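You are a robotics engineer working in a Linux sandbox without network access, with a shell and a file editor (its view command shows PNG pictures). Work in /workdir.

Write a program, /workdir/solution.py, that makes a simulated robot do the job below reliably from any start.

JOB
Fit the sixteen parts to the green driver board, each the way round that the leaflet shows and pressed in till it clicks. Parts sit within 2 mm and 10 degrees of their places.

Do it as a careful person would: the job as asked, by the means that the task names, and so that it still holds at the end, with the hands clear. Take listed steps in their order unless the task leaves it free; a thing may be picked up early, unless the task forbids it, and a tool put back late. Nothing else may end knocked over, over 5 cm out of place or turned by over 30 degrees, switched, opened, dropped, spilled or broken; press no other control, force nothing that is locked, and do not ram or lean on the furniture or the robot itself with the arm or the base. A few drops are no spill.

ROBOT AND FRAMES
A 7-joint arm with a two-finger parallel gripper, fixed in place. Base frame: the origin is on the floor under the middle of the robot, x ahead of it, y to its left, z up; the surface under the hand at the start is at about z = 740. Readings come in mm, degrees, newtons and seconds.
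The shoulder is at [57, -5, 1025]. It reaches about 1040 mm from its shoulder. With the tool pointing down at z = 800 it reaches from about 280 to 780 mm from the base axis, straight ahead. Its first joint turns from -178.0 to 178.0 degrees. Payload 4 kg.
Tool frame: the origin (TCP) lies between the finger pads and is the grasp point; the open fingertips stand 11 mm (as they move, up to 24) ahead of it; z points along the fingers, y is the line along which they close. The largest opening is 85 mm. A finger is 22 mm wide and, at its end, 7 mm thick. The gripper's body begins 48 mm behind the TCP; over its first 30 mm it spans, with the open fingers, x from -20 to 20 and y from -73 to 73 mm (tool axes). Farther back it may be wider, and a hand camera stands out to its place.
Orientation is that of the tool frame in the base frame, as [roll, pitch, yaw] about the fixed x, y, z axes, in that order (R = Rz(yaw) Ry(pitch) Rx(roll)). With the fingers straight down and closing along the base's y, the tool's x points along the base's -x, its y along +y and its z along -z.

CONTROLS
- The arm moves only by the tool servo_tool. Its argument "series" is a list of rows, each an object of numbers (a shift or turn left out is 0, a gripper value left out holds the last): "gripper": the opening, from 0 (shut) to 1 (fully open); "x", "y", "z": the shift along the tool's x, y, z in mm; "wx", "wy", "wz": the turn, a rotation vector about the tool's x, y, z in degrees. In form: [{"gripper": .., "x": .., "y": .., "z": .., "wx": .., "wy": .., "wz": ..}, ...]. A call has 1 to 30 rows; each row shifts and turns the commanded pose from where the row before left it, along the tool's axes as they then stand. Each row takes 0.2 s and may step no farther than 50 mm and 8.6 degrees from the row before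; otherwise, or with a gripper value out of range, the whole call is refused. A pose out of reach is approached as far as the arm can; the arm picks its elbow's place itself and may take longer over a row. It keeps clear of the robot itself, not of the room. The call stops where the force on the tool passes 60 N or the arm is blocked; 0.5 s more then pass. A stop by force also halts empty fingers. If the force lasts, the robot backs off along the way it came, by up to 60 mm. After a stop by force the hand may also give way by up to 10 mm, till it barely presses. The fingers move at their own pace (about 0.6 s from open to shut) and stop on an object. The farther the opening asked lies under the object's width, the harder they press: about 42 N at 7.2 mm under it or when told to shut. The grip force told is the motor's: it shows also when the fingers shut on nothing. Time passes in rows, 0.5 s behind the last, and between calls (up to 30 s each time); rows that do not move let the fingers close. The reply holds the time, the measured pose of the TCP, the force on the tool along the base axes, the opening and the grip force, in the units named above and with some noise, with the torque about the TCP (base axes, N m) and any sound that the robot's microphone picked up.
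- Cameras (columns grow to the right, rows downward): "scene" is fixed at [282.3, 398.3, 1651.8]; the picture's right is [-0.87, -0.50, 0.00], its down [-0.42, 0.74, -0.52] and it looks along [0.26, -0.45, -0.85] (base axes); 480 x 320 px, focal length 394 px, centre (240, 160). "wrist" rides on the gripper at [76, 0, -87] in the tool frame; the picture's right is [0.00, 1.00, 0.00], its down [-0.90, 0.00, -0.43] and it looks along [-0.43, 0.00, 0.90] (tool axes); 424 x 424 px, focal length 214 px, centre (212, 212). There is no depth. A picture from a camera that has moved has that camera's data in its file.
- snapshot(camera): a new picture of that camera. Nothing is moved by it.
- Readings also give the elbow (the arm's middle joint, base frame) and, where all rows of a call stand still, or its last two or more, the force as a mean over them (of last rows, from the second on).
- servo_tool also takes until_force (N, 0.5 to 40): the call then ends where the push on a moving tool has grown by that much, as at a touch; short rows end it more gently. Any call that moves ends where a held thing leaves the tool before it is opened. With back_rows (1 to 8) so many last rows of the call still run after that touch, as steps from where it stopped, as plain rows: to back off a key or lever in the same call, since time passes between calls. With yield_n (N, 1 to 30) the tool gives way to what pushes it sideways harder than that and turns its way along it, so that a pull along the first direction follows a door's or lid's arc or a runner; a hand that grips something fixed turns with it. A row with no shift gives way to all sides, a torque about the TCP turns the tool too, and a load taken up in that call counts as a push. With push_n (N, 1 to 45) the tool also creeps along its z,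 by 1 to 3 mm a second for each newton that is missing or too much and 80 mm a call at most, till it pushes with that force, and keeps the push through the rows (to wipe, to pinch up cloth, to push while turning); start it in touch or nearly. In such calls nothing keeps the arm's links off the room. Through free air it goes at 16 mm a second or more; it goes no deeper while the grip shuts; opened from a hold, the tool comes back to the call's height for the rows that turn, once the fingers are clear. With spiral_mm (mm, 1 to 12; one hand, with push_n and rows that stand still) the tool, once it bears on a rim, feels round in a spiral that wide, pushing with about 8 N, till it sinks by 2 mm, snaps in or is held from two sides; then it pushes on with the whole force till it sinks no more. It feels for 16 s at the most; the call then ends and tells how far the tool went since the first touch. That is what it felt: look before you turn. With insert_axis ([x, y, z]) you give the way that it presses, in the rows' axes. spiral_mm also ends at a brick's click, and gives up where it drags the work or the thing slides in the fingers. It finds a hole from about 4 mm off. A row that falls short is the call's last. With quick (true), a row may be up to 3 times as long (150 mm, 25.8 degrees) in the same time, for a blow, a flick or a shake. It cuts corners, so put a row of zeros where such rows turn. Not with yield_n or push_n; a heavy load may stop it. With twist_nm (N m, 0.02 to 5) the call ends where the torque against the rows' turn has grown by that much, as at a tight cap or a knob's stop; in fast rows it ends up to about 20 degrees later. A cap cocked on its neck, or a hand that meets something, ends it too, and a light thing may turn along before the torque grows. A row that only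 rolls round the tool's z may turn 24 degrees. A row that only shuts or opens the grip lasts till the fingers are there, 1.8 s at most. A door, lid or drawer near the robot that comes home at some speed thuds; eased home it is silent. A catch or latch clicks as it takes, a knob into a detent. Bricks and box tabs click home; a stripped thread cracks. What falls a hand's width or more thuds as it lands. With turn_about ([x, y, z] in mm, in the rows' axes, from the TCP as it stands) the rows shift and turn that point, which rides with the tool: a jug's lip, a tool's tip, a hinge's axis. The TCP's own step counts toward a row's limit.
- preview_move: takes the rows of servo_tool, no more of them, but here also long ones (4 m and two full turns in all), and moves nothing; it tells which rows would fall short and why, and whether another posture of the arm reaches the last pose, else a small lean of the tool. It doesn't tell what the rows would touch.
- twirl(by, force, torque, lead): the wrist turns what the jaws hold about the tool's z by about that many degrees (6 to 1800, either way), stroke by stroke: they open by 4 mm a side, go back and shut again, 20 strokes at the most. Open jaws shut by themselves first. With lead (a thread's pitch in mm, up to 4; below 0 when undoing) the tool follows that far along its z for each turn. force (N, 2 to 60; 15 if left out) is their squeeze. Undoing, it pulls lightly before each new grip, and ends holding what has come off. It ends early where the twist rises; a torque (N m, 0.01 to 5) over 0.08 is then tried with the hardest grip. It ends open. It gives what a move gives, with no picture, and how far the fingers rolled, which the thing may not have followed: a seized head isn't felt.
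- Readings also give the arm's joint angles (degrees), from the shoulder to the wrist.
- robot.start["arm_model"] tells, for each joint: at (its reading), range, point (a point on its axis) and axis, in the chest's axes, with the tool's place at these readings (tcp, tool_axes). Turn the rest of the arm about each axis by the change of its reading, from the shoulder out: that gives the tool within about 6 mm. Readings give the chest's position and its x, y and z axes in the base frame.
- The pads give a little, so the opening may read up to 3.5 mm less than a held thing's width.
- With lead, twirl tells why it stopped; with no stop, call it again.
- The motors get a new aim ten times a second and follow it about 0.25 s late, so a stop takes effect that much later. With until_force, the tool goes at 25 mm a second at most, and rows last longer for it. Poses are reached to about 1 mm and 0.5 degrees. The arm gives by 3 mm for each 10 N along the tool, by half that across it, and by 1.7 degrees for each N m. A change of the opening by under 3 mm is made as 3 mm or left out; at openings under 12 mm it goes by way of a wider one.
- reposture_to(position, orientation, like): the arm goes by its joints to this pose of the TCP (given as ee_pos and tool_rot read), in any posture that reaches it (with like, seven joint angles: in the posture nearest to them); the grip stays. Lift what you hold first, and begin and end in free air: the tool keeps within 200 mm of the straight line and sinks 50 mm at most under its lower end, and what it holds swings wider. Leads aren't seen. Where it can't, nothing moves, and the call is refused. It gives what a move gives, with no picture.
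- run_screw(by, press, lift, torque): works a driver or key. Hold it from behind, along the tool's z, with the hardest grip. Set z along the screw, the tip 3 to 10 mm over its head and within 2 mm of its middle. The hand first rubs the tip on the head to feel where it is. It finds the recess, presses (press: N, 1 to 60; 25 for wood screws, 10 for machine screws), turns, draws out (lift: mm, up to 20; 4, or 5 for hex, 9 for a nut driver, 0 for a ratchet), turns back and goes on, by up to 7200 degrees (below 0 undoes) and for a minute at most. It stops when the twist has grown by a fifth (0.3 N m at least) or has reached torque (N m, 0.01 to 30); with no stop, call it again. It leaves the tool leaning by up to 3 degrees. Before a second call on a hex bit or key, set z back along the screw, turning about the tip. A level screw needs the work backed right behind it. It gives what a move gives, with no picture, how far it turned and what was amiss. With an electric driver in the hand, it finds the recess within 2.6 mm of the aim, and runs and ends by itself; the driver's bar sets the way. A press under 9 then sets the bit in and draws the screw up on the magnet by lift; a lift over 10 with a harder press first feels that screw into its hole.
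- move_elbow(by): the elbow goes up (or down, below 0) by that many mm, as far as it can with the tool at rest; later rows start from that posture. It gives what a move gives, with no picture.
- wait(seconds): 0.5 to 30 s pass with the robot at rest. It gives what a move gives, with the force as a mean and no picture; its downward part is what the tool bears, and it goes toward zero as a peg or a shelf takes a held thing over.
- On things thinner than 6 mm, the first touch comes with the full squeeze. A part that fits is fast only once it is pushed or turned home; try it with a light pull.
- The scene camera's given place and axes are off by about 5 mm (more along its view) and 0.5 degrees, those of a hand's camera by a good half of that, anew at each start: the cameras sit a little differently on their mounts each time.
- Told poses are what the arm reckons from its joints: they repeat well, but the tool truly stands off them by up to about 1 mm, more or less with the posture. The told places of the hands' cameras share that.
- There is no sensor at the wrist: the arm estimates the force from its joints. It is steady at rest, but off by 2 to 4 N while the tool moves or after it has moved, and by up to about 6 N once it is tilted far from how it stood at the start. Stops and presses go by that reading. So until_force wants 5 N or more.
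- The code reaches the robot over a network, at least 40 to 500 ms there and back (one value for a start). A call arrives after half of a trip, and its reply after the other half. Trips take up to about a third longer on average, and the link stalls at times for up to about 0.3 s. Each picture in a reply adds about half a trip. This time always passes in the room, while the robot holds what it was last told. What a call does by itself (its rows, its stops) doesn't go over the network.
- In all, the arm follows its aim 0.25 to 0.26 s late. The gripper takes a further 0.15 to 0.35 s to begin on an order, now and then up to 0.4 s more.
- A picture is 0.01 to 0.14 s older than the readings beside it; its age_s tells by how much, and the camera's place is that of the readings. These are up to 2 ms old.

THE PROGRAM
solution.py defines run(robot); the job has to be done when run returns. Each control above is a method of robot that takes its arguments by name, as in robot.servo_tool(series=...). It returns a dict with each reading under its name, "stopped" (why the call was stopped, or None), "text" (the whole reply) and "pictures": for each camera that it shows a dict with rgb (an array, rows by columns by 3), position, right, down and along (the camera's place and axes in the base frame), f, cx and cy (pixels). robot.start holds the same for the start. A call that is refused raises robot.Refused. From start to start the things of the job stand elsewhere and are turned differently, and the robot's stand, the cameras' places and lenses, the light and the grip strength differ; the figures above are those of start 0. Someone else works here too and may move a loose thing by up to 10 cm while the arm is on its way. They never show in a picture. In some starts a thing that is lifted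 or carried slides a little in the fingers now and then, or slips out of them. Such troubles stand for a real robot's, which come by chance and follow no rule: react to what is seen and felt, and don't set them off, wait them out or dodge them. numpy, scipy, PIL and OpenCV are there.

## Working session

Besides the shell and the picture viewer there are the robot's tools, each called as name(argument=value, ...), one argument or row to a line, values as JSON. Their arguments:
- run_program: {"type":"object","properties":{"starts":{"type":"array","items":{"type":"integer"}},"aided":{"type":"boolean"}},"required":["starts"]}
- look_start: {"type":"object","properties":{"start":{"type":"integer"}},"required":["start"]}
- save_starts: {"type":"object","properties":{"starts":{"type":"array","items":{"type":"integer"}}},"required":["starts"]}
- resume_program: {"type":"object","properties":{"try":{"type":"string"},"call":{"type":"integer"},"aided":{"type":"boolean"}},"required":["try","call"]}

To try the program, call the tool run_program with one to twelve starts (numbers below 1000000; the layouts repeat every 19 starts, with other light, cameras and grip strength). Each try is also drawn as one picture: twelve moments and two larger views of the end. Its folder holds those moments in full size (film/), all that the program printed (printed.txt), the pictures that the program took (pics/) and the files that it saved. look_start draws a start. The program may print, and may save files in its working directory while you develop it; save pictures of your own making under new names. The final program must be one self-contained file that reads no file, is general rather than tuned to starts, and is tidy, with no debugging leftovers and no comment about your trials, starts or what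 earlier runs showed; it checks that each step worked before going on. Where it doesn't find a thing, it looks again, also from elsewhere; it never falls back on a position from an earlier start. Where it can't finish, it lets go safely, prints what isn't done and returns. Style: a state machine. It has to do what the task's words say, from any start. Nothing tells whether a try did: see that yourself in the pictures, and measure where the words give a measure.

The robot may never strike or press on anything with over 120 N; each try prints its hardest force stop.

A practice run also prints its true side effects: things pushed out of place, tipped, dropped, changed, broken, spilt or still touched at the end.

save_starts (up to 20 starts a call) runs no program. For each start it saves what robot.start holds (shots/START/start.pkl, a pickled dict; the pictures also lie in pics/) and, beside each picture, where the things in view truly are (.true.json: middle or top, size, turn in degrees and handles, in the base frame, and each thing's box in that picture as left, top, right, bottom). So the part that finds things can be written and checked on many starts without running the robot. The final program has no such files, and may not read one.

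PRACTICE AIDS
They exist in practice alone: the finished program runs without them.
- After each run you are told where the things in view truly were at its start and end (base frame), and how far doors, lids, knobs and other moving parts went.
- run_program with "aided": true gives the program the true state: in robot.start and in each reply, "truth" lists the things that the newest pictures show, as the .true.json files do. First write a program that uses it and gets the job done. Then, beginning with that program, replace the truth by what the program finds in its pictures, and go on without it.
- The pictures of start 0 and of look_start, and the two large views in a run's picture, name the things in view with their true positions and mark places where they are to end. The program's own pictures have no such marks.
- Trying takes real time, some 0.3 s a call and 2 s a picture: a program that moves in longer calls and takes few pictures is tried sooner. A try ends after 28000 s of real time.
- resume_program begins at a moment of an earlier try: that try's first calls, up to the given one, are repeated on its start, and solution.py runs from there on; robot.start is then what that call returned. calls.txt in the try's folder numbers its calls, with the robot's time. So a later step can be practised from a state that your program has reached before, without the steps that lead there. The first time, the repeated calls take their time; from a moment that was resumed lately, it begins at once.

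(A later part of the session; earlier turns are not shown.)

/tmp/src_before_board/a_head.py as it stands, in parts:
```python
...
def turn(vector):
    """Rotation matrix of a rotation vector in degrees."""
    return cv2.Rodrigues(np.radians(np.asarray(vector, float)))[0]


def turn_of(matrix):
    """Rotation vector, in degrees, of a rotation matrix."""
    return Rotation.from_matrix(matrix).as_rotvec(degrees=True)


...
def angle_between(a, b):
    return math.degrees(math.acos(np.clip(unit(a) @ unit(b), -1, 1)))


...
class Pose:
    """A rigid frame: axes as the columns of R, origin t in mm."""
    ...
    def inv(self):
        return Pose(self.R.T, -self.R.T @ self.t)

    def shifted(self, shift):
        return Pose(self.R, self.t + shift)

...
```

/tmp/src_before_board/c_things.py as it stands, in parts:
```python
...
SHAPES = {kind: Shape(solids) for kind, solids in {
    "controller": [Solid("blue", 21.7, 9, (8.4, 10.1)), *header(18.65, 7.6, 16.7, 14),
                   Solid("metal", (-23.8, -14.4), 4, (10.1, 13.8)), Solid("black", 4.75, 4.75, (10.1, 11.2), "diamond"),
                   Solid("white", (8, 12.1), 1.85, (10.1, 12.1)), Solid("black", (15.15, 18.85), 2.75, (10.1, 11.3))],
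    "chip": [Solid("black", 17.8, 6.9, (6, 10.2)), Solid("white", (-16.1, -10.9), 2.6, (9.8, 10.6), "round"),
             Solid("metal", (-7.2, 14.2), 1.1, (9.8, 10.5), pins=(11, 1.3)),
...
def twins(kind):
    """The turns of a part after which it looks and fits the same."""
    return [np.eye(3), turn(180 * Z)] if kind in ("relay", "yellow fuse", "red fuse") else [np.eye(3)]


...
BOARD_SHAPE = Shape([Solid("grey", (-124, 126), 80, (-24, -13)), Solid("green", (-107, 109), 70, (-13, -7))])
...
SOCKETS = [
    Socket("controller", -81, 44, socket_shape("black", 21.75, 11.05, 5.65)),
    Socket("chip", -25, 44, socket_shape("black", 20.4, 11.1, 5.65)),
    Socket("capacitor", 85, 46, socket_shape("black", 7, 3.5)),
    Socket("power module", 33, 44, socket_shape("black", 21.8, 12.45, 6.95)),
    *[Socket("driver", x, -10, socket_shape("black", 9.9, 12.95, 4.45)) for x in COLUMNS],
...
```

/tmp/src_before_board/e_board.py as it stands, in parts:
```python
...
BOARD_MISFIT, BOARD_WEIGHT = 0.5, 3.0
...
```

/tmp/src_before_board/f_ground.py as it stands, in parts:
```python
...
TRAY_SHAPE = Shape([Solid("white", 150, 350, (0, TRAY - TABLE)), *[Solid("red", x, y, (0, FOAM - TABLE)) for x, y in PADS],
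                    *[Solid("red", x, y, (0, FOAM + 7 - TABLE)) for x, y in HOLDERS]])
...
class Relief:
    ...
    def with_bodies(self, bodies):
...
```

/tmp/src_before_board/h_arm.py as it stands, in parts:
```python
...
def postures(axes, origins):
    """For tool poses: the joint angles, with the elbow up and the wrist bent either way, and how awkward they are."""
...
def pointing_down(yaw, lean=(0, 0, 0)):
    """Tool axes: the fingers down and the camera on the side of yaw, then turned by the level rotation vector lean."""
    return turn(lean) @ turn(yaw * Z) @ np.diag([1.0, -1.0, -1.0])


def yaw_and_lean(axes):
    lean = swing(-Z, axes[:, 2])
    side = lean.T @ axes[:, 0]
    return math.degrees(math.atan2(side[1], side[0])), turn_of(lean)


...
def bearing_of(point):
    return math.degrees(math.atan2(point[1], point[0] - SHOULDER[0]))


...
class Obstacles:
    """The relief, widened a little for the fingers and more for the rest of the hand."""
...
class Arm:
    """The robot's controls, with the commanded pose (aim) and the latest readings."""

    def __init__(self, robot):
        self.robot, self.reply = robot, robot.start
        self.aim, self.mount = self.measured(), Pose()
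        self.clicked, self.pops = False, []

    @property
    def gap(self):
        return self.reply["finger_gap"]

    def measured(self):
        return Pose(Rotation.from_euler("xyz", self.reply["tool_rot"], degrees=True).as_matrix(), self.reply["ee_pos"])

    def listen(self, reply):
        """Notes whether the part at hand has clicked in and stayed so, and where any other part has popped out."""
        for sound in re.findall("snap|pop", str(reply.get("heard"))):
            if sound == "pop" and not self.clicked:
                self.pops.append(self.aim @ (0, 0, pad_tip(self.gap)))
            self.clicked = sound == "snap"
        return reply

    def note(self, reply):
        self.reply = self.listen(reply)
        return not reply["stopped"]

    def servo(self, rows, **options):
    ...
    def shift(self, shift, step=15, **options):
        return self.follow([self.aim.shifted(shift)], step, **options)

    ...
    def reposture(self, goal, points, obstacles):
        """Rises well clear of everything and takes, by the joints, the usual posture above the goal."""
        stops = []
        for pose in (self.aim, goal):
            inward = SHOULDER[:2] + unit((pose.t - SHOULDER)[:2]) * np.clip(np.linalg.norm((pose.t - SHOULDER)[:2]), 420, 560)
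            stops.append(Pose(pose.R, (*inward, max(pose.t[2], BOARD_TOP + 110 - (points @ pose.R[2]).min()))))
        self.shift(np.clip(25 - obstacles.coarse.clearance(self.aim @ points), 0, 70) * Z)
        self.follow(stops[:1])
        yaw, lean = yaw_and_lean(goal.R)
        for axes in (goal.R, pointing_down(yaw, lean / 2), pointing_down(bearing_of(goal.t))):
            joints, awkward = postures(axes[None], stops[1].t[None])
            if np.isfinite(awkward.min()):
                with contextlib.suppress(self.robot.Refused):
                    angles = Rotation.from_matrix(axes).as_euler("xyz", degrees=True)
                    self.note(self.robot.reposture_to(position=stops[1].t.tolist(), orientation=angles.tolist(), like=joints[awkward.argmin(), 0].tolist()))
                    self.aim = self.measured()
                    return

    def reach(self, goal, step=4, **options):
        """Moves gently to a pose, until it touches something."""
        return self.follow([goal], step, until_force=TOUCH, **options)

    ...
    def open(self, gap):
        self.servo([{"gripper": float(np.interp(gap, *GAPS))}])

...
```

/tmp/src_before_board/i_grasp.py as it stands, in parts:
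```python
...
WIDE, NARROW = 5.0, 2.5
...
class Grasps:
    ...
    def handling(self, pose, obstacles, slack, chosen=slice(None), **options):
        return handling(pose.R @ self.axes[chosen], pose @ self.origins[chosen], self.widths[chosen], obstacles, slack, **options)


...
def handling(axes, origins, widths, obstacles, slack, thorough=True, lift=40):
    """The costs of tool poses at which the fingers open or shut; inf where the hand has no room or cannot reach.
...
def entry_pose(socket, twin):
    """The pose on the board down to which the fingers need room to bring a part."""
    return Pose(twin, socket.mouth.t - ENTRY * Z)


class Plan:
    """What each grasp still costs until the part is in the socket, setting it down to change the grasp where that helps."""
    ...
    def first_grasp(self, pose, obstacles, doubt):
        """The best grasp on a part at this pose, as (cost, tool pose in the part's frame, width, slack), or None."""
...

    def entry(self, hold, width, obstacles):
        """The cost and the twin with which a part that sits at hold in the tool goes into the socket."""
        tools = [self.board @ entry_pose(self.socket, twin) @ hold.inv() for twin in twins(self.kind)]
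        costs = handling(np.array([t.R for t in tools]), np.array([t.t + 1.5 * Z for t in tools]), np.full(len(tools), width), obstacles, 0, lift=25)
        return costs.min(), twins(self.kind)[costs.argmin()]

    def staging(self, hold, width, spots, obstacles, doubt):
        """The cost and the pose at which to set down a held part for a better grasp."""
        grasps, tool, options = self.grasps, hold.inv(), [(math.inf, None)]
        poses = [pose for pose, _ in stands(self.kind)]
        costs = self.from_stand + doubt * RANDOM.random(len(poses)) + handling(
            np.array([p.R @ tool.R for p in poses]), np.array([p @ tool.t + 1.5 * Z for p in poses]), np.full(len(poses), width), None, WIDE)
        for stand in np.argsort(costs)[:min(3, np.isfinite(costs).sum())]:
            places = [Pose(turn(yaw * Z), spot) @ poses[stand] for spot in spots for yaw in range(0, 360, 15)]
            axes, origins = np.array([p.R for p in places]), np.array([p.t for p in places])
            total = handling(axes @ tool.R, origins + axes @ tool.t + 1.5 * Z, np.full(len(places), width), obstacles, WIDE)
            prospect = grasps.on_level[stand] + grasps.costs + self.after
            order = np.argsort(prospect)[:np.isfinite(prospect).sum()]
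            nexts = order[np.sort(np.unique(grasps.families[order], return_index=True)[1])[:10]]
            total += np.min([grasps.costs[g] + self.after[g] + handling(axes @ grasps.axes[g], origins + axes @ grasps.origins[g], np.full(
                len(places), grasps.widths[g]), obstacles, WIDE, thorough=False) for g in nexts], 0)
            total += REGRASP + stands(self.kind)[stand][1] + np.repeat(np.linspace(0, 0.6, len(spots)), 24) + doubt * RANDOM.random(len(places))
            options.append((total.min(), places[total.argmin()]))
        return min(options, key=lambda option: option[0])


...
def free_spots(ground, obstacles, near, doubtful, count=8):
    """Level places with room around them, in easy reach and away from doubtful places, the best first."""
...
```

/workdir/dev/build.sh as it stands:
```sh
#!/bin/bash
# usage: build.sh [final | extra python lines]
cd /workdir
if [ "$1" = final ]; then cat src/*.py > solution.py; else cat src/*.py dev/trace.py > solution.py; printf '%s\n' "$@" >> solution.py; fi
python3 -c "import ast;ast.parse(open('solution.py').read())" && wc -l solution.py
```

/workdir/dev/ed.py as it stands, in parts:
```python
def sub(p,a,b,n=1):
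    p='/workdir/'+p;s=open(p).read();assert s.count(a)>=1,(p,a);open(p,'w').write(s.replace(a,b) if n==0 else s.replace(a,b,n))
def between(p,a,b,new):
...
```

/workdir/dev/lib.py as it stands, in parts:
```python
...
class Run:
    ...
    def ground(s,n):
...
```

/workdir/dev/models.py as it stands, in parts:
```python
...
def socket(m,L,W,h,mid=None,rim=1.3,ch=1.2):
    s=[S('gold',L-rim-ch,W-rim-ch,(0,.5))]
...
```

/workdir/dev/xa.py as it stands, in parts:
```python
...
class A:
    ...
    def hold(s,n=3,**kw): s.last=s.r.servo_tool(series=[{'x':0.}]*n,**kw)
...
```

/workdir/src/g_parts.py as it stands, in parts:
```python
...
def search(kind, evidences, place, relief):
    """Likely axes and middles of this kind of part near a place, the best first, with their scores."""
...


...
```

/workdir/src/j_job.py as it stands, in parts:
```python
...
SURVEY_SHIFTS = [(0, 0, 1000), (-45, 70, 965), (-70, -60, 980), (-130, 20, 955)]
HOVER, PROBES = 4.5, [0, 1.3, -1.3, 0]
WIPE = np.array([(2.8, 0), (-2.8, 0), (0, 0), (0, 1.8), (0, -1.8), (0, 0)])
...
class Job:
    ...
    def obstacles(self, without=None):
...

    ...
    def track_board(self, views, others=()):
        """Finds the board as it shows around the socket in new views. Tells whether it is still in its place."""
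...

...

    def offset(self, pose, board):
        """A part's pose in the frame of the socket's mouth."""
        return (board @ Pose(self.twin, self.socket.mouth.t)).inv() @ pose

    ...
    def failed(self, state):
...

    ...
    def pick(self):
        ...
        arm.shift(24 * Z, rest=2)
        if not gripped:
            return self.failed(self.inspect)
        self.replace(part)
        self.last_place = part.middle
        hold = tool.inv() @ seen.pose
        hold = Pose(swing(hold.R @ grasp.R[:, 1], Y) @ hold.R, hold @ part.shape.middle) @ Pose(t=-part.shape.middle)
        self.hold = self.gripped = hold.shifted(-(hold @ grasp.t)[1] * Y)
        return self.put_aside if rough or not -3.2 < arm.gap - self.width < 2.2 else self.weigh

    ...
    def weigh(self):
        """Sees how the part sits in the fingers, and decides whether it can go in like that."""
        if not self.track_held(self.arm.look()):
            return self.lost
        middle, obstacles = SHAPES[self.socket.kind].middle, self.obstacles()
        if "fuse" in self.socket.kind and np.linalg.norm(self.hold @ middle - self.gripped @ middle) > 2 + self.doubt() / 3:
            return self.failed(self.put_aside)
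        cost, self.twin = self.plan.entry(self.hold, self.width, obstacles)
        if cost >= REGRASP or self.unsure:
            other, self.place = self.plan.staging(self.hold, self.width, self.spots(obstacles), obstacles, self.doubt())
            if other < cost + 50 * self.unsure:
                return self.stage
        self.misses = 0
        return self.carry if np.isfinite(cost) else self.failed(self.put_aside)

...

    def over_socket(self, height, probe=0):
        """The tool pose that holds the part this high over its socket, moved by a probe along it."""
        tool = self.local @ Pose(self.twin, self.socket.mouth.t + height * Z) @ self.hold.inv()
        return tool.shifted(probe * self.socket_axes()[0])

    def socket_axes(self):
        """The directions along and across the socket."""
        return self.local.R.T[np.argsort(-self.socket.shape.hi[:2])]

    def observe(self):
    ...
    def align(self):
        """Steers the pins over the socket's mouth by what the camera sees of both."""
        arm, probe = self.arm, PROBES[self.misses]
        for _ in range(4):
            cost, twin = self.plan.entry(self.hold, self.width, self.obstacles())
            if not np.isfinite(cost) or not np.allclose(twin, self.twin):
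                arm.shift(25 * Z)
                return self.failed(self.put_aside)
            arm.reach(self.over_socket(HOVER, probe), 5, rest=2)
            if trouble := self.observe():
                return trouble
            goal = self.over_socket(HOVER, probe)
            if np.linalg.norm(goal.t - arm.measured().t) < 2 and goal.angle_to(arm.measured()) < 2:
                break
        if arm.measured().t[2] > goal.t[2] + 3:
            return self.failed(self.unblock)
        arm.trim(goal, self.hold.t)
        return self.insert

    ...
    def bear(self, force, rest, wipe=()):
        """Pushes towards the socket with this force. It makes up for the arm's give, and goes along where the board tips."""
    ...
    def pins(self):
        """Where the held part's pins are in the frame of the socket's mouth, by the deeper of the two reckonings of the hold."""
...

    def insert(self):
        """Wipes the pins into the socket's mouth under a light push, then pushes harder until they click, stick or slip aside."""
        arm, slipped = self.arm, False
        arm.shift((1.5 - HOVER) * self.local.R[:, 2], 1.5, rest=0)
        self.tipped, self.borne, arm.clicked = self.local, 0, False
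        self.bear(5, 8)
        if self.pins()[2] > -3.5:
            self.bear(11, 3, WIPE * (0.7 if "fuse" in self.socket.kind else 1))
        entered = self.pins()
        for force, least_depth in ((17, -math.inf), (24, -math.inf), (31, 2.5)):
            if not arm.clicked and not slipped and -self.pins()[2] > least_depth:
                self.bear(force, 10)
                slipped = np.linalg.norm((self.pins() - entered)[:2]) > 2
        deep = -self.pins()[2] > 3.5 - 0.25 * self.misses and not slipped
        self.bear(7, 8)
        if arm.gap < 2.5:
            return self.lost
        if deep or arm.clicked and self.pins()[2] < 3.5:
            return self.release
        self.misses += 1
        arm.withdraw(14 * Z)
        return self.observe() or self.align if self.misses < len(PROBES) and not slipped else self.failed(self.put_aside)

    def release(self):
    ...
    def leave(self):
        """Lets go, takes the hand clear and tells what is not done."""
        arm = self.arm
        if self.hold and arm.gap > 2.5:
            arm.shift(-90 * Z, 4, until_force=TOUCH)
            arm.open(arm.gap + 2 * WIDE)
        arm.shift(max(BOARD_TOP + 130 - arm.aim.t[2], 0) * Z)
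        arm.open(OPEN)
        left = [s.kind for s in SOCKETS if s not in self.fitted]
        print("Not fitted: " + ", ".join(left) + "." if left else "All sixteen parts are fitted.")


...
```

View /workdir/pics/a.png

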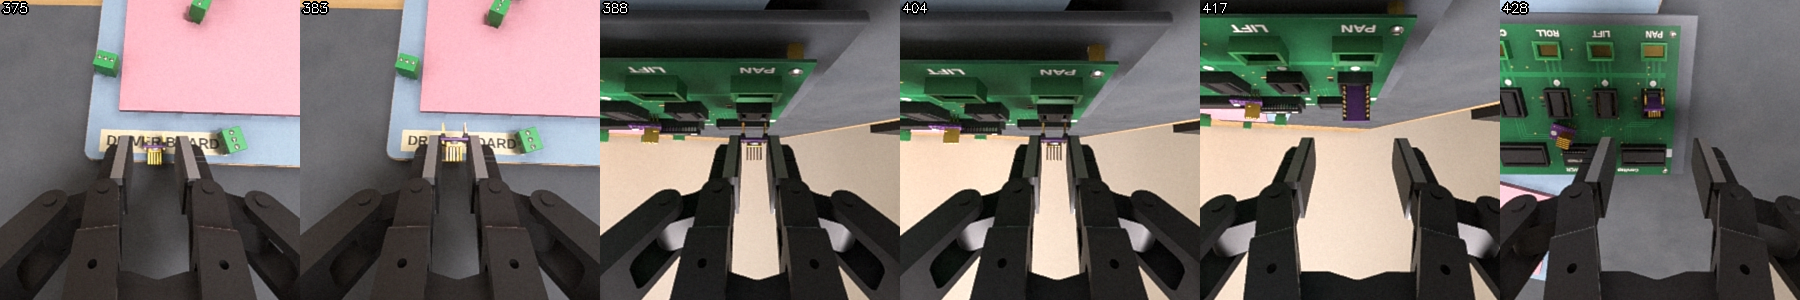

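```bash
cd /workdir && grep -n "BOARD_WEIGHT\|^TRAY_SHAPE\|^TRAY\|^TABLE" src/*.py; cat > dev/t9.py <<'E'
exec(open('dev/lib.py').read())
import re
for d in sorted(glob.glob('runs/028*')+glob.glob('runs/031*')):
    R=Run(d[5:]);txt=open(R.d+'/x.txt').read();sock=None
    for seg in re.split(r'(?m)^(?=#\d+ t\d+ )',txt):
        m=re.match(r"#(\d+) t\d+ (\w+) ?(?:\('.*', (\d+)\))?",seg)
        if not m: continue
        if m[3]: sock=int(m[3])
        if m[2] not in('PRESS','INSERT'): continue
        rows=[(int(x[1]),float(x[2]),re.search(r'tip(\S+)',x[3]),'snap' in x[3]) for x in re.finditer(r'bear (\d+) .*?(?:depth \S+/|height )(\S+)(.*)',seg)]
        G,B,st=R.ground(int(m[1]));p=G.tray.inv()@(B@SOCKETS[sock].mouth.t);c=G.tray.inv()@B.t;edge=TRAY_SHAPE.lo[0]
        if -12<edge-p[0]<40 and (m[2]=='PRESS' or SOCKETS[sock].kind=='driver' or len(sys.argv)>1):
            print(d[6:8]+'_'+d[14:],m[2][0],sock,'over %.0f c %.0f'%(edge-p[0],c[0]-edge),' '.join('%d:%.1f%s%s'%(f,h,'t' if t else '','*'*s) for f,h,t,s in rows))
E
python3 dev/t9.py all | cut -c1-130 | sort -k5,5n
```

```text
src/e_board.py:3:TABLE, TRAY, FOAM, BOARD_TOP = 740.0, 749.0, 755.0, 773.0
src/e_board.py:4:BOARD_MISFIT, BOARD_WEIGHT = 0.5, 3.0
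src/e_board.py:181:    load = board @ (point * force / (force + BOARD_WEIGHT))
src/f_ground.py:7:TRAY_SHAPE = Shape([Solid("white", 150, 350, (0, TRAY - TABLE)), *[Solid("red", x, y, (0, FOAM - TABLE)) for x, y in PADS],
src/f_ground.py:12:TABLE_TOP = ((-350, 330), (-620, 600))
31_10 I 2 over -12 c 83 5:1.3 11:6.9* 7:7.0
28_12 I 5 over -10 c 19 5:2.8t 8:2.8t 15:2.9t 24:3.1t 3:2.8t
28_12 P 5 over -10 c 19 6:2.6t 22:1.1t* 3:1.4t
31_8 I 2 over -8 c 93 5:0.6 11:5.7* 7:5.8
28_12 I 2 over -7 c 18 5:0.2 8:1.5 15:5.4* 3:5.4
31_13 I 0 over -7 c 74 5:-0.3 11:2.0 17:5.5* 7:5.5
31_7 I 4 over -7 c 85 5:3.9 17:5.8 24:5.8 31:5.9 7:5.7
31_7 P 4 over -7 c 85 6:0.3 22:-1.0* 3:0.0
28_14 I 3 over -4 c 27 5:0.8 8:1.1 15:3.0 24:4.0 3:4.0
28_14 P 3 over -4 c 27 6:2.5 22:0.2* 3:0.3
28_15 I 7 over -2 c 33 5:5.0 8:5.0 15:5.1 24:5.2 3:5.0
28_15 P 7 over -2 c 33 6:1.2 22:-0.1* 3:0.2
28_17 I 10 over -2 c 11 5:1.0 8:1.9 15:2.1 24:6.3* 3:6.2
28_17 I 6 over -2 c 11 5:3.8 8:3.9 15:4.0 24:4.1 3:3.8
28_17 P 6 over -2 c 11 6:2.2 22:0.8* 3:1.3
28_15 I 11 over -1 c 34 5:0.8 8:2.4 15:5.9* 3:5.9
28_15 I 3 over -1 c 32 5:0.8 8:1.8 15:3.6 24:4.9 3:4.8
28_15 P 3 over -1 c 32 6:1.9 22:0.3* 3:0.5
31_10 I 14 over -1 c 84 5:0.2 11:2.8 17:5.8* 7:5.8
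31_4 I 1 over -1 c 33 5:2.0 11:3.6 17:7.0* 7:7.0
31_16 I 7 over 0 c 22 5:5.4 17:5.7 24:5.7 31:5.8 7:5.5
31_16 P 7 over 0 c 22 6:1.6 22:0.3* 3:0.6
31_8 I 12 over 1 c 94 5:-1.4 11:0.4 17:1.2 24:6.0* 7:5.8
31_8 I 12 over 1 c 94 5:-2.2 11:-1.6 17:-1.5 24:-1.4 7:-1.6
31_8 I 12 over 1 c 94 5:-3.4 11:-1.9 17:-1.7 24:-1.6 7:-1.7
31_8 I 12 over 1 c 94 5:-3.5 11:-1.7 17:-1.6 24:-1.5 7:-1.8
31_8 I 12 over 1 c 94 5:-3.5 11:-1.8 17:-1.7 24:-1.3 7:-1.7
28_14 I 7 over 3 c 29 5:4.3 8:4.3 15:4.4 24:4.5 3:4.3
28_14 P 7 over 3 c 29 6:1.5 22:0.1* 3:0.8
28_5 I 6 over 3 c -8 5:4.7 8:4.7 15:4.8 24:4.9 3:4.5
28_5 P 6 over 3 c -8 6:1.4 22:-0.1* 3:0.6
31_6 I 8 over 4 c 62 5:-0.3 11:1.7 17:5.2* 7:5.2
31_10 I 12 over 5 c 84 5:0.1 11:2.1 17:6.8* 7:6.8
28_12 I 4 over 6 c 18 5:3.8t 8:3.8t 15:4.1t 24:4.2t 3:3.7t
28_12 P 4 over 6 c 18 6:2.5t 22:1.1t* 3:1.2t
31_10 I 15 over 7 c 84 5:-2.9 11:-1.3 17:2.4* 7:2.4
31_7 I 0 over 7 c 84 5:2.1 11:4.5 17:5.1 24:7.5* 7:7.3
31_4 I 9 over 8 c 32 5:1.7 11:2.8 17:4.1t 24:5.9t* 7:6.5
28_12 I 3 over 10 c 18 5:-1.3t 8:-0.8t 15:-0.5t 24:3.2t* 3:3.1t
28_14 I 11 over 10 c 31 5:0.6 8:2.0 15:5.1t* 3:6.0
31_4 I 5 over 13 c 33 5:4.8 17:3.7t 24:3.7t 31:5.1t 7:3.8t
31_4 P 5 over 13 c 33 6:1.0 22:0.6t* 3:0.3
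28_17 I 1 over 15 c 10 5:-0.2t 8:0.8t 15:1.7t 24:3.1t 3:3.1t
28_17 P 1 over 15 c 10 6:3.3t 22:0.1t* 3:1.1t
31_13 I 4 over 15 c 74 5:3.6 17:3.0t* 7:4.3
31_13 I 4 over 15 c 74 5:5.1 17:2.6t 7:5.1
28_5 I 10 over 18 c -6 5:0.9 8:2.0 15:2.0 24:2.2 31:6.8* 3:6.5
31_6 I 4 over 20 c 61 5:0.1 11:-2.0t 17:-1.1t 24:3.5t 31:3.6t 7:4.8
31_6 I 4 over 20 c 61 5:4.9 17:3.0t 24:3.0t 31:3.1t 7:5.0
31_6 P 4 over 20 c 61 6:1.7 22:2.3t* 3:0.8
31_16 I 15 over 22 c 22 5:0.4t 11:2.3t 17:6.1t* 7:5.6t
28_5 I 3 over 23 c -8 5:0.0 8:0.9 15:1.3 24:5.2* 3:5.1
31_13 I 8 over 26 c 74 5:-2.1 11:-2.0t 17:0.6t* 7:3.5
31_16 I 3 over 29 c 21 5:-0.4t 11:3.1t 17:5.5t* 7:5.3t
31_6 I 0 over 31 c 60 5:-1.2 11:0.0t* 7:-0.3t
31_6 I 0 over 31 c 60 5:0.4 11:-0.0t 17:1.4t 24:3.3t* 7:3.2t
28_12 I 1 over 32 c 18 5:-0.7t 8:0.8t 15:2.1t 24:2.2t 3:1.4t
28_12 P 1 over 32 c 18 6:5.9t 3:6.7t
28_14 I 13 over 32 c 31 5:0.3t 8:1.6t 15:7.2t* 3:5.4t
28_14 I 13 over 32 c 31 5:0.7t 8:0.7t 15:0.8t 24:2.4t 31:2.7t 3:1.1t
28_14 P 13 over 32 c 31 6:-11.1t 3:-13.1
28_15 I 13 over 32 c 34 5:-2.0t 8:-0.5t 15:3.4t* 3:5.8
28_17 I 9 over 38 c 11 5:1.8t 8:2.6t 15:2.8t 24:7.3t* 3:7.2t
28_17 I 5 over 39 c 11 5:4.2t 8:4.3t 15:4.3t 24:4.4t 3:4.3t
28_17 P 5 over 39 c 11 6:1.8t 22:0.8t* 3:1.2t
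28_5 I 7 over 40 c -7 5:4.7 8:4.9 15:4.9 24:5.0 3:4.6
28_5 P 7 over 40 c -7 6:1.5 22:0.0* 3:0.5
31_16 I 14 over 40 c 22 5:-1.3t 11:1.9t 17:5.5t* 7:5.5t
```

```bash
cd /workdir && sed -i 's/if -12<edge-p\[0\]<40 and/if 38<edge-p[0]<400 and/' dev/t9.py && python3 dev/t9.py all | awk '{printf "%.1f %s\n", ($7>0?$5/$7:99), $0}' | sort -n | cut -c1-120 | head -50
```

```text
1.4 28_15 I 14 over 48 c 34 5:-1.3t 8:-0.8t 15:3.3t 24:6.9t* 3:2.9t
1.4 28_15 I 15 over 49 c 34 5:-2.1t 8:-0.8t 15:3.8t 24:6.5t* 3:2.7t
1.4 31_4 I 8 over 47 c 33 5:-1.5t 11:0.1t 17:5.8t* 7:3.4t
1.4 31_4 I 8 over 47 c 33 5:-2.6t 11:-1.9t 17:0.2t 24:0.3t 7:-2.4t
1.6 28_14 I 14 over 51 c 32 5:-1.7t 8:-0.9t 15:3.5t 24:5.6t* 3:3.3t
1.6 28_15 I 2 over 51 c 32 5:-2.5t 8:-0.6t 15:6.2t* 3:2.7t
1.6 31_4 I 0 over 54 c 33 5:-2.6t 11:2.6t 17:5.9t* 7:5.0t
1.6 31_4 I 4 over 53 c 33 5:2.0t 11:5.9t 17:6.0t 24:6.0t 31:5.8t 7:3.9t
1.6 31_4 P 4 over 53 c 33 6:4.7t 22:-0.1t* 3:3.6t
1.7 28_14 I 2 over 47 c 27 5:-1.4t 8:1.0t 15:5.2t* 3:3.3t
1.8 28_14 I 15 over 58 c 32 5:-0.9t 8:2.4t 15:5.5t* 3:3.3t
1.8 28_14 I 15 over 58 c 32 5:-2.0t 8:-0.4t 15:1.2t 24:1.3t 3:-2.1t
1.8 28_15 I 12 over 60 c 34 5:-2.3t 8:3.0t 15:6.9t* 3:4.6t
1.8 31_16 I 14 over 40 c 22 5:-1.3t 11:1.9t 17:5.5t* 7:5.5t
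1.9 28_14 I 12 over 59 c 31 5:-1.7t 8:2.2t 15:6.8t* 3:4.4t
2.0 31_16 I 13 over 43 c 22 5:-0.9t 11:2.6t 17:6.1t* 7:5.3t
2.9 28_12 I 0 over 53 c 18 5:-0.0t 8:1.8t 15:3.6t 24:4.3t 3:3.0t
2.9 28_12 P 0 over 53 c 18 6:2.8t 22:-1.1t* 3:0.1t
3.2 31_16 I 12 over 68 c 21 5:-0.7t 11:2.6t 17:5.9t* 7:6.0t
3.5 28_17 I 5 over 39 c 11 5:4.2t 8:4.3t 15:4.3t 24:4.4t 3:4.3t
3.5 28_17 P 5 over 39 c 11 6:1.8t 22:0.8t* 3:1.2t
3.6 31_16 I 2 over 75 c 21 5:-1.7t 11:2.5t 17:5.0t* 7:5.0t
6.5 28_17 I 8 over 78 c 12 5:0.1t 8:1.6t 15:5.9t* 3:5.9t
7.1 28_17 I 0 over 71 c 10 5:0.6t 8:1.5t 15:2.3t 24:3.7t 3:3.6t
7.1 28_17 I 4 over 78 c 11 5:3.7t 8:3.7t 15:3.8t 24:3.9t 3:3.7t
7.1 28_17 P 0 over 71 c 10 6:1.7t 22:-1.0t* 3:-0.6t
7.1 28_17 P 4 over 78 c 11 6:2.2t 22:0.8t* 3:1.1t
99.0 28_5 I 11 over 55 c -6 5:-0.1 8:0.9 15:2.7 24:6.0* 3:5.8
99.0 28_5 I 11 over 55 c -6 5:0.1 8:0.5 15:0.4 24:0.8 3:0.4
99.0 28_5 I 12 over 90 c -6 5:-0.3 8:0.0t 15:2.1t 24:5.6t* 3:6.5
99.0 28_5 I 13 over 64 c -7 5:-0.3 8:0.4 15:0.5 24:6.0* 3:5.9
99.0 28_5 I 14 over 89 c -7 5:0.2 8:1.5 15:2.3 24:6.2* 3:6.1
99.0 28_5 I 15 over 101 c -6 5:0.4 8:1.3 15:3.4 24:6.0* 3:6.0
99.0 28_5 I 15 over 101 c -6 5:0.5 8:1.1 15:1.2 24:1.4 3:1.3
99.0 28_5 I 2 over 71 c -9 5:1.3 8:0.2t 15:4.5t* 3:6.2
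99.0 28_5 I 7 over 40 c -7 5:4.7 8:4.9 15:4.9 24:5.0 3:4.6
99.0 28_5 P 7 over 40 c -7 6:1.5 22:0.0* 3:0.5
```

```bash
cd /workdir && grep -h -A3 "left th" runs/028*/x.txt runs/03*/x.txt | sed 's/  */ /g' | cut -c1-130 | grep -v "^--" | awk '/left th/{printf "\n%s", substr($0,1,6) " " substr($0,index($0,"gap"),9); next}{printf " | %s", substr($0,1,45)}' | head -50; grep -n "2\.5" src/j_job.py src/h_arm.py | grep gap
```

```text
 #1063  #1063 be | #1063 t1651 LOST  | #1064 t1653 SEEK ('red fuse', 13) |  spotted [('red fu', [508, 25, 768])]
 #187  gap 19.6  | #188 t312 VERIFY  |  local [ 0.8 0.1 -0.1] [ 0.1 0. -0.1] n9 mis0 |  #190 seen [ 1. 0.3 -2.3] [ 3.5 -1.5 -0.4] su
 #762  gap 0.0 s | #766 t1223 INSPECT ('red fuse', 13) |  study red fuse 2 [ 677.7 -183.4 771. ] tilt1 |  study red fuse 3 [ 688.6 -180.8 768.2] tilt7
 #90 s gap 22.8  |  #93 repos [619.2 -13.1 911.5] F [1.3 0.8 1.1 | INJECTED DROP | #99 t120 LOST 
 #617  gap 0.0 s
 #618  gap 0.0 s | #618 t925 PUT_ASIDE  | #618 t925 LOST  | #619 t927 SEEK ('yellow fuse', 12)
 #1098 gap 1.1 s | #1098 t1712 PUT_ASIDE  | #1098 t1712 LOST  | #1099 t1714 SEEK ('red fuse', 13)
 #716  gap 0.0 s | #717 t1106 PUT_ASIDE  | #717 t1106 LOST  | #718 t1107 SEEK ('yellow fuse', 12)
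 #988  gap 7.6 s | #989 t1707 PUT_ASIDE  | #989 t1707 LOST  | #990 t1709 SEEK ('yellow fuse', 12)
 #1250 gap 0.0 s | #1250 t2147 PUT_ASIDE  | #1250 t2147 LOST  | #1251 t2148 SEEK ('relay', 14)
 #1343 gap 0.0 s | #1343 t2301 LOST  | #1344 t2303 SEEK ('relay', 14) |  cannot [602.8 71.6 833.6] -15 [ 35.1 41.7 39
 #1067 gap 0.0 s | #1067 t1921 LOST  | #1068 t1923 SEEK ('yellow fuse', 12) |  spotted [('yellow', [536, -259, 751])]
 #370  gap 0.0 s | #372 t721 LOST  | #373 t724 SEEK ('driver', 4) |  spotted [('driver', [401, -129, 748])]
 #1861 gap 0.0 s | #1861 t3318 LOST  | #1862 t3320 SEEK ('plug', 8) |  cannot [526.2 50.7 849.3] +1 [ -34.4 69.3 -8
 #2059 gap 0.0 s | #2059 t3680 PUT_ASIDE  | #2059 t3680 LOST  | #2060 t3682 SEEK ('plug', 10)
 #111   #111 bea | #111 t153 LOST  | #112 t154 SEEK ('controller', 0) |  spotted [('contro', [473, 71, 774])]
 #295  gap 8.4 s | #296 t444 INSERT  |  #298 bear 5 [ 0.6 -0.3] depth -2.1/-3.3 [-0. |  #299 bear 11 [ 0.8 -0.4] depth -1.8/-3.0 [-0
 #783  gap 0.0 s | #783 t1185 LOST  | #784 t1186 SEEK ('driver', 7) |  spotted [('driver', [819, 127, 748])]
 #547  gap 0.0 s | #547 t807 PUT_ASIDE  | #547 t807 LOST  | #548 t809 SEEK ('driver', 5)src/j_job.py:95:        if self.arm.gap < 2.5:
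src/j_job.py:263:        if reached and not arm.reach(tool.shifted(-(gap + 2.5) * feels_ground * away), 0.7):
src/j_job.py:268:        gripped = reached and arm.gap > 2.5
src/j_job.py:326:        if arm.gap > 2.5:
src/j_job.py:331:            if arm.gap > 2.5:
src/j_job.py:339:        if arm.gap < 2.5:
src/j_job.py:387:            return self.failed(self.put_aside) if self.arm.gap > 2.5 else self.lost
src/j_job.py:445:        if arm.gap < 2.5:
src/j_job.py:560:        if self.hold and arm.gap > 2.5:
src/h_arm.py:224:            if last or load is not None and self.gap < 2.5:
```

```bash
cd /workdir && python3 - <<'E'
exec(open('dev/ed.py').read())
sub('src/e_board.py',"BOARD_MISFIT, BOARD_WEIGHT = 0.5, 3.0","BOARD_MISFIT, BOARD_WEIGHT = 0.5, 12.5")
p='src/h_arm.py'
sub(p,'''    def measured(self):''','''    @property
    def is_empty(self):
        return self.gap < 2.5

    def measured(self):''')
sub(p,'''        self.reply = self.listen(reply)
        return not reply["stopped"]
''','''        """Takes in a move's readings; where a part has left the tool, once the fingers have shut. Tells whether the move ran to its end."""
        self.reply = self.listen(reply)
        if "left the tool" in str(reply["stopped"]):
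            self.reply = self.listen(self.robot.wait(seconds=1))
        return not reply["stopped"]
''')
sub(p,"load is not None and self.gap < 2.5","load is not None and self.is_empty")
between(p,"        yaw, lean = yaw_and_lean(goal.R)\n        for axes in (goal.R","    def reach(self",'''        yaw, lean = yaw_and_lean(goal.R)
        for rank, axes in itertools.product((0, 1, None), (goal.R, pointing_down(yaw, lean / 2), pointing_down(bearing_of(goal.t)))):
            joints, awkward = (values[:, 0] for values in postures(axes[None], stops[1].t[None]))
            if np.isfinite(np.sort(awkward)[rank or 0]):
                like = {} if rank is None else {"like": joints[np.argsort(awkward)[rank]].tolist()}
                with contextlib.suppress(self.robot.Refused):
                    angles = Rotation.from_matrix(axes).as_euler("xyz", degrees=True)
                    self.note(self.robot.reposture_to(position=stops[1].t.tolist(), orientation=angles.tolist(), **like))
                    self.aim = self.measured()
                    return

''')
p='src/i_grasp.py'
between(p,"    def entry(self, hold, width, obstacles):","    def staging(",'''    def entries(self, hold, width, obstacles, turns):
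        """The costs with which a part that sits at hold in the tool goes into the socket, for each of these turns of it."""
        tools = [self.board @ entry_pose(self.socket, twin) @ hold.inv() for twin in turns]
        return handling(np.array([t.R for t in tools]), np.array([t.t + 1.5 * Z for t in tools]), np.full(len(tools), width), obstacles, 0, lift=25)

''')
sub(p,"""            total += np.min([grasps.costs[g] + self.after[g] + handling(axes @ grasps.axes[g], origins + axes @ grasps.origins[g], np.full(
                len(places), grasps.widths[g]), obstacles, WIDE, thorough=False) for g in nexts], 0)
""","""            regrips = [handling(axes @ grasps.axes[g], origins + axes @ grasps.origins[g], np.full(len(places), grasps.widths[g]), obstacles, WIDE)
                       for g in nexts]
            total += (np.transpose(regrips) + grasps.costs[nexts] + self.after[nexts]).min(1)
""")
p='src/j_job.py'
sub(p,"HOVER, PROBES = 4.5, [0, 1.3, -1.3, 0]","HOVER, PROBES = 4.5, [0, 1, -1, 0]")
sub(p,"        if self.arm.gap < 2.5:\n            return False","        if self.arm.is_empty:\n            return False")
sub(p,"reached and arm.gap > 2.5","reached and not arm.is_empty")
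sub(p,"return self.put_aside if rough or not -3.2 < arm.gap - self.width < 2.2 else self.weigh","return self.put_aside if rough or self.is_askew() else self.weigh")
sub(p,'''    def offset(self, pose, board):''','''    def is_askew(self):
        """Whether the opening tells that the part is not held across the planned faces."""
        return not -3.2 < self.arm.gap - self.width < 2.2

    def offset(self, pose, board):''')
sub(p,"""        cost, self.twin = self.plan.entry(self.hold, self.width, obstacles)
""","""        costs = self.plan.entries(self.hold, self.width, obstacles, twins(self.socket.kind))
        cost, self.twin = costs.min(), twins(self.socket.kind)[costs.argmin()]
""")
sub(p,"""            if other < cost + 50 * self.unsure:
                return self.stage
""","""            if other < cost + 50 * self.unsure:
                self.tries["stagings", self.socket] += 1
                return self.stage if self.tries["stagings", self.socket] < 4 else self.failed(self.stage)
""")
sub(p,"""        if arm.gap > 2.5:
            tool = setting_down""","""        if not arm.is_empty:
            tool = setting_down""")
sub(p,"""            if arm.gap > 2.5:
                return self.put_aside if""","""            if not arm.is_empty:
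                return self.put_aside if""")
sub(p,"""        if arm.gap < 2.5:
            return self.lost
        pose = arm.measured() @ self.hold""","""        if arm.is_empty:
            return self.lost
        pose = arm.measured() @ self.hold""")
sub(p,"return self.failed(self.put_aside) if self.arm.gap > 2.5 else self.lost","return self.lost if self.arm.is_empty else self.failed(self.put_aside)")
sub(p,"if self.hold and arm.gap > 2.5:","if self.hold and not arm.is_empty:")
sub(p,"BOARD_TOP + 130 - arm.aim.t[2]","BOARD_TOP + 190 - arm.aim.t[2]")
between(p,"    def over_socket(self, height, probe=0):","    def socket_axes(self):",'''    def over_socket(self, height, probe=0):
        """The tool pose that holds the part this high over its socket. A probe moves it in the way in which its hold is least sure."""
        place = self.local @ Pose(self.twin, self.socket.mouth.t + height * Z)
        if self.socket.kind == "capacitor":
            return place @ Pose(turn(math.copysign(12, turn_of(self.gripped.R.T @ self.hold.R)[2]) * probe * Z)) @ self.hold.inv()
        tool = place @ self.hold.inv()
        return tool.shifted(1.8 * probe * np.cross(place.R[:, 2], tool.R[:, 1]))

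''')
sub(p,"""            return self.lost
        if not self.track_board([view]""","""            return self.lost
        if self.is_askew():
            self.arm.shift(25 * Z)
            return self.failed(self.put_aside)
        if not self.track_board([view]""")
sub(p,"""            cost, twin = self.plan.entry(self.hold, self.width, self.obstacles())
            if not np.isfinite(cost) or not np.allclose(twin, self.twin):
""","""            if not np.isfinite(self.plan.entries(self.hold, self.width, self.obstacles(), [self.twin])[0]):
""")
between(p,"        arm.shift((1.5 - HOVER) * self.local.R[:, 2], 1.5, rest=0)","        self.misses += 1",'''        arm.shift((1.5 - HOVER) * self.local.R[:, 2], 1.5, rest=0)
        if arm.is_empty:
            return self.lost
        self.tipped, self.borne, arm.clicked = self.local, 0, False
        self.bear(5, 8)
        if self.pins()[2] > -3.5 and not arm.is_empty:
            self.bear(11, 3, WIPE * (0.7 if "fuse" in self.socket.kind else 1))
        entered = self.pins()
        for force, least_depth in ((17, -math.inf), (24, -math.inf), (31, 2.5)):
            if not (arm.clicked or slipped or arm.is_empty) and -self.pins()[2] > least_depth:
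                self.bear(force, 10)
                slipped = np.linalg.norm((self.pins() - entered)[:2]) > 2
        deep = -self.pins()[2] > 3.5 - 0.25 * self.misses and not slipped
        if not arm.is_empty:
            self.bear(7, 8)
        if arm.clicked and self.pins()[2] < 3.5 or deep and not arm.is_empty:
            return self.release
        if arm.is_empty:
            return self.lost
''')
E
grep -n "\.entry(" src/*.py dev/trace.py
```

```text
(no output)
```

```bash
cd /workdir; cat > /tmp/t.py <<'E'
exec(open('dev/lib.py').read())
R=Run('031_start4');G,B,st=R.ground(553);s=SOCKETS[5]
fixed=[(k.shape,B@k.mouth) for k in SOCKETS]+[(SHAPES[SOCKETS[i].kind],B@Pose(*p)) for i,p in st['fitted'].items()]
loose=[(SHAPES[p[0]],Pose(*p[1])) for p in st['loose'] if np.linalg.norm(p[1][1][:2]-(401,-129))>30]
ob=Obstacles(G.relief.with_bodies([(BOARD_SHAPE,B)]+fixed+loose));t=time.time();pl=Plan(s,B,ob);print('plan',time.time()-t)
e=[e for e in R.EV if e[0]=='hand' and e[1]==544][0];hold=Pose(*e[4]);t=time.time()
c,place=pl.staging(hold,20.1,free_spots(G,ob,np.array([538,-190,800.]),[]),ob,0);print(c,place.t,-place.R[2],time.time()-t);t=time.time()
g=pl.first_grasp(place,ob,0);print(g[0],angle_between((place@g[1]).R[:,2],-Z),time.time()-t)
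E
python3 /tmp/t.py; mkdir -p bak/032 && cp src/*.py bak/032/ && dev/build.sh "BUDGET=5400"
```

```text
plan 0.36417675018310547
24.559940776855978 [ 543.83 -181.08  759.  ] [ 0.96 -0.    0.27] 0.18674468994140625
18.55987401071373 45.395549253995085 0.10825848579406738
2466 solution.py
```

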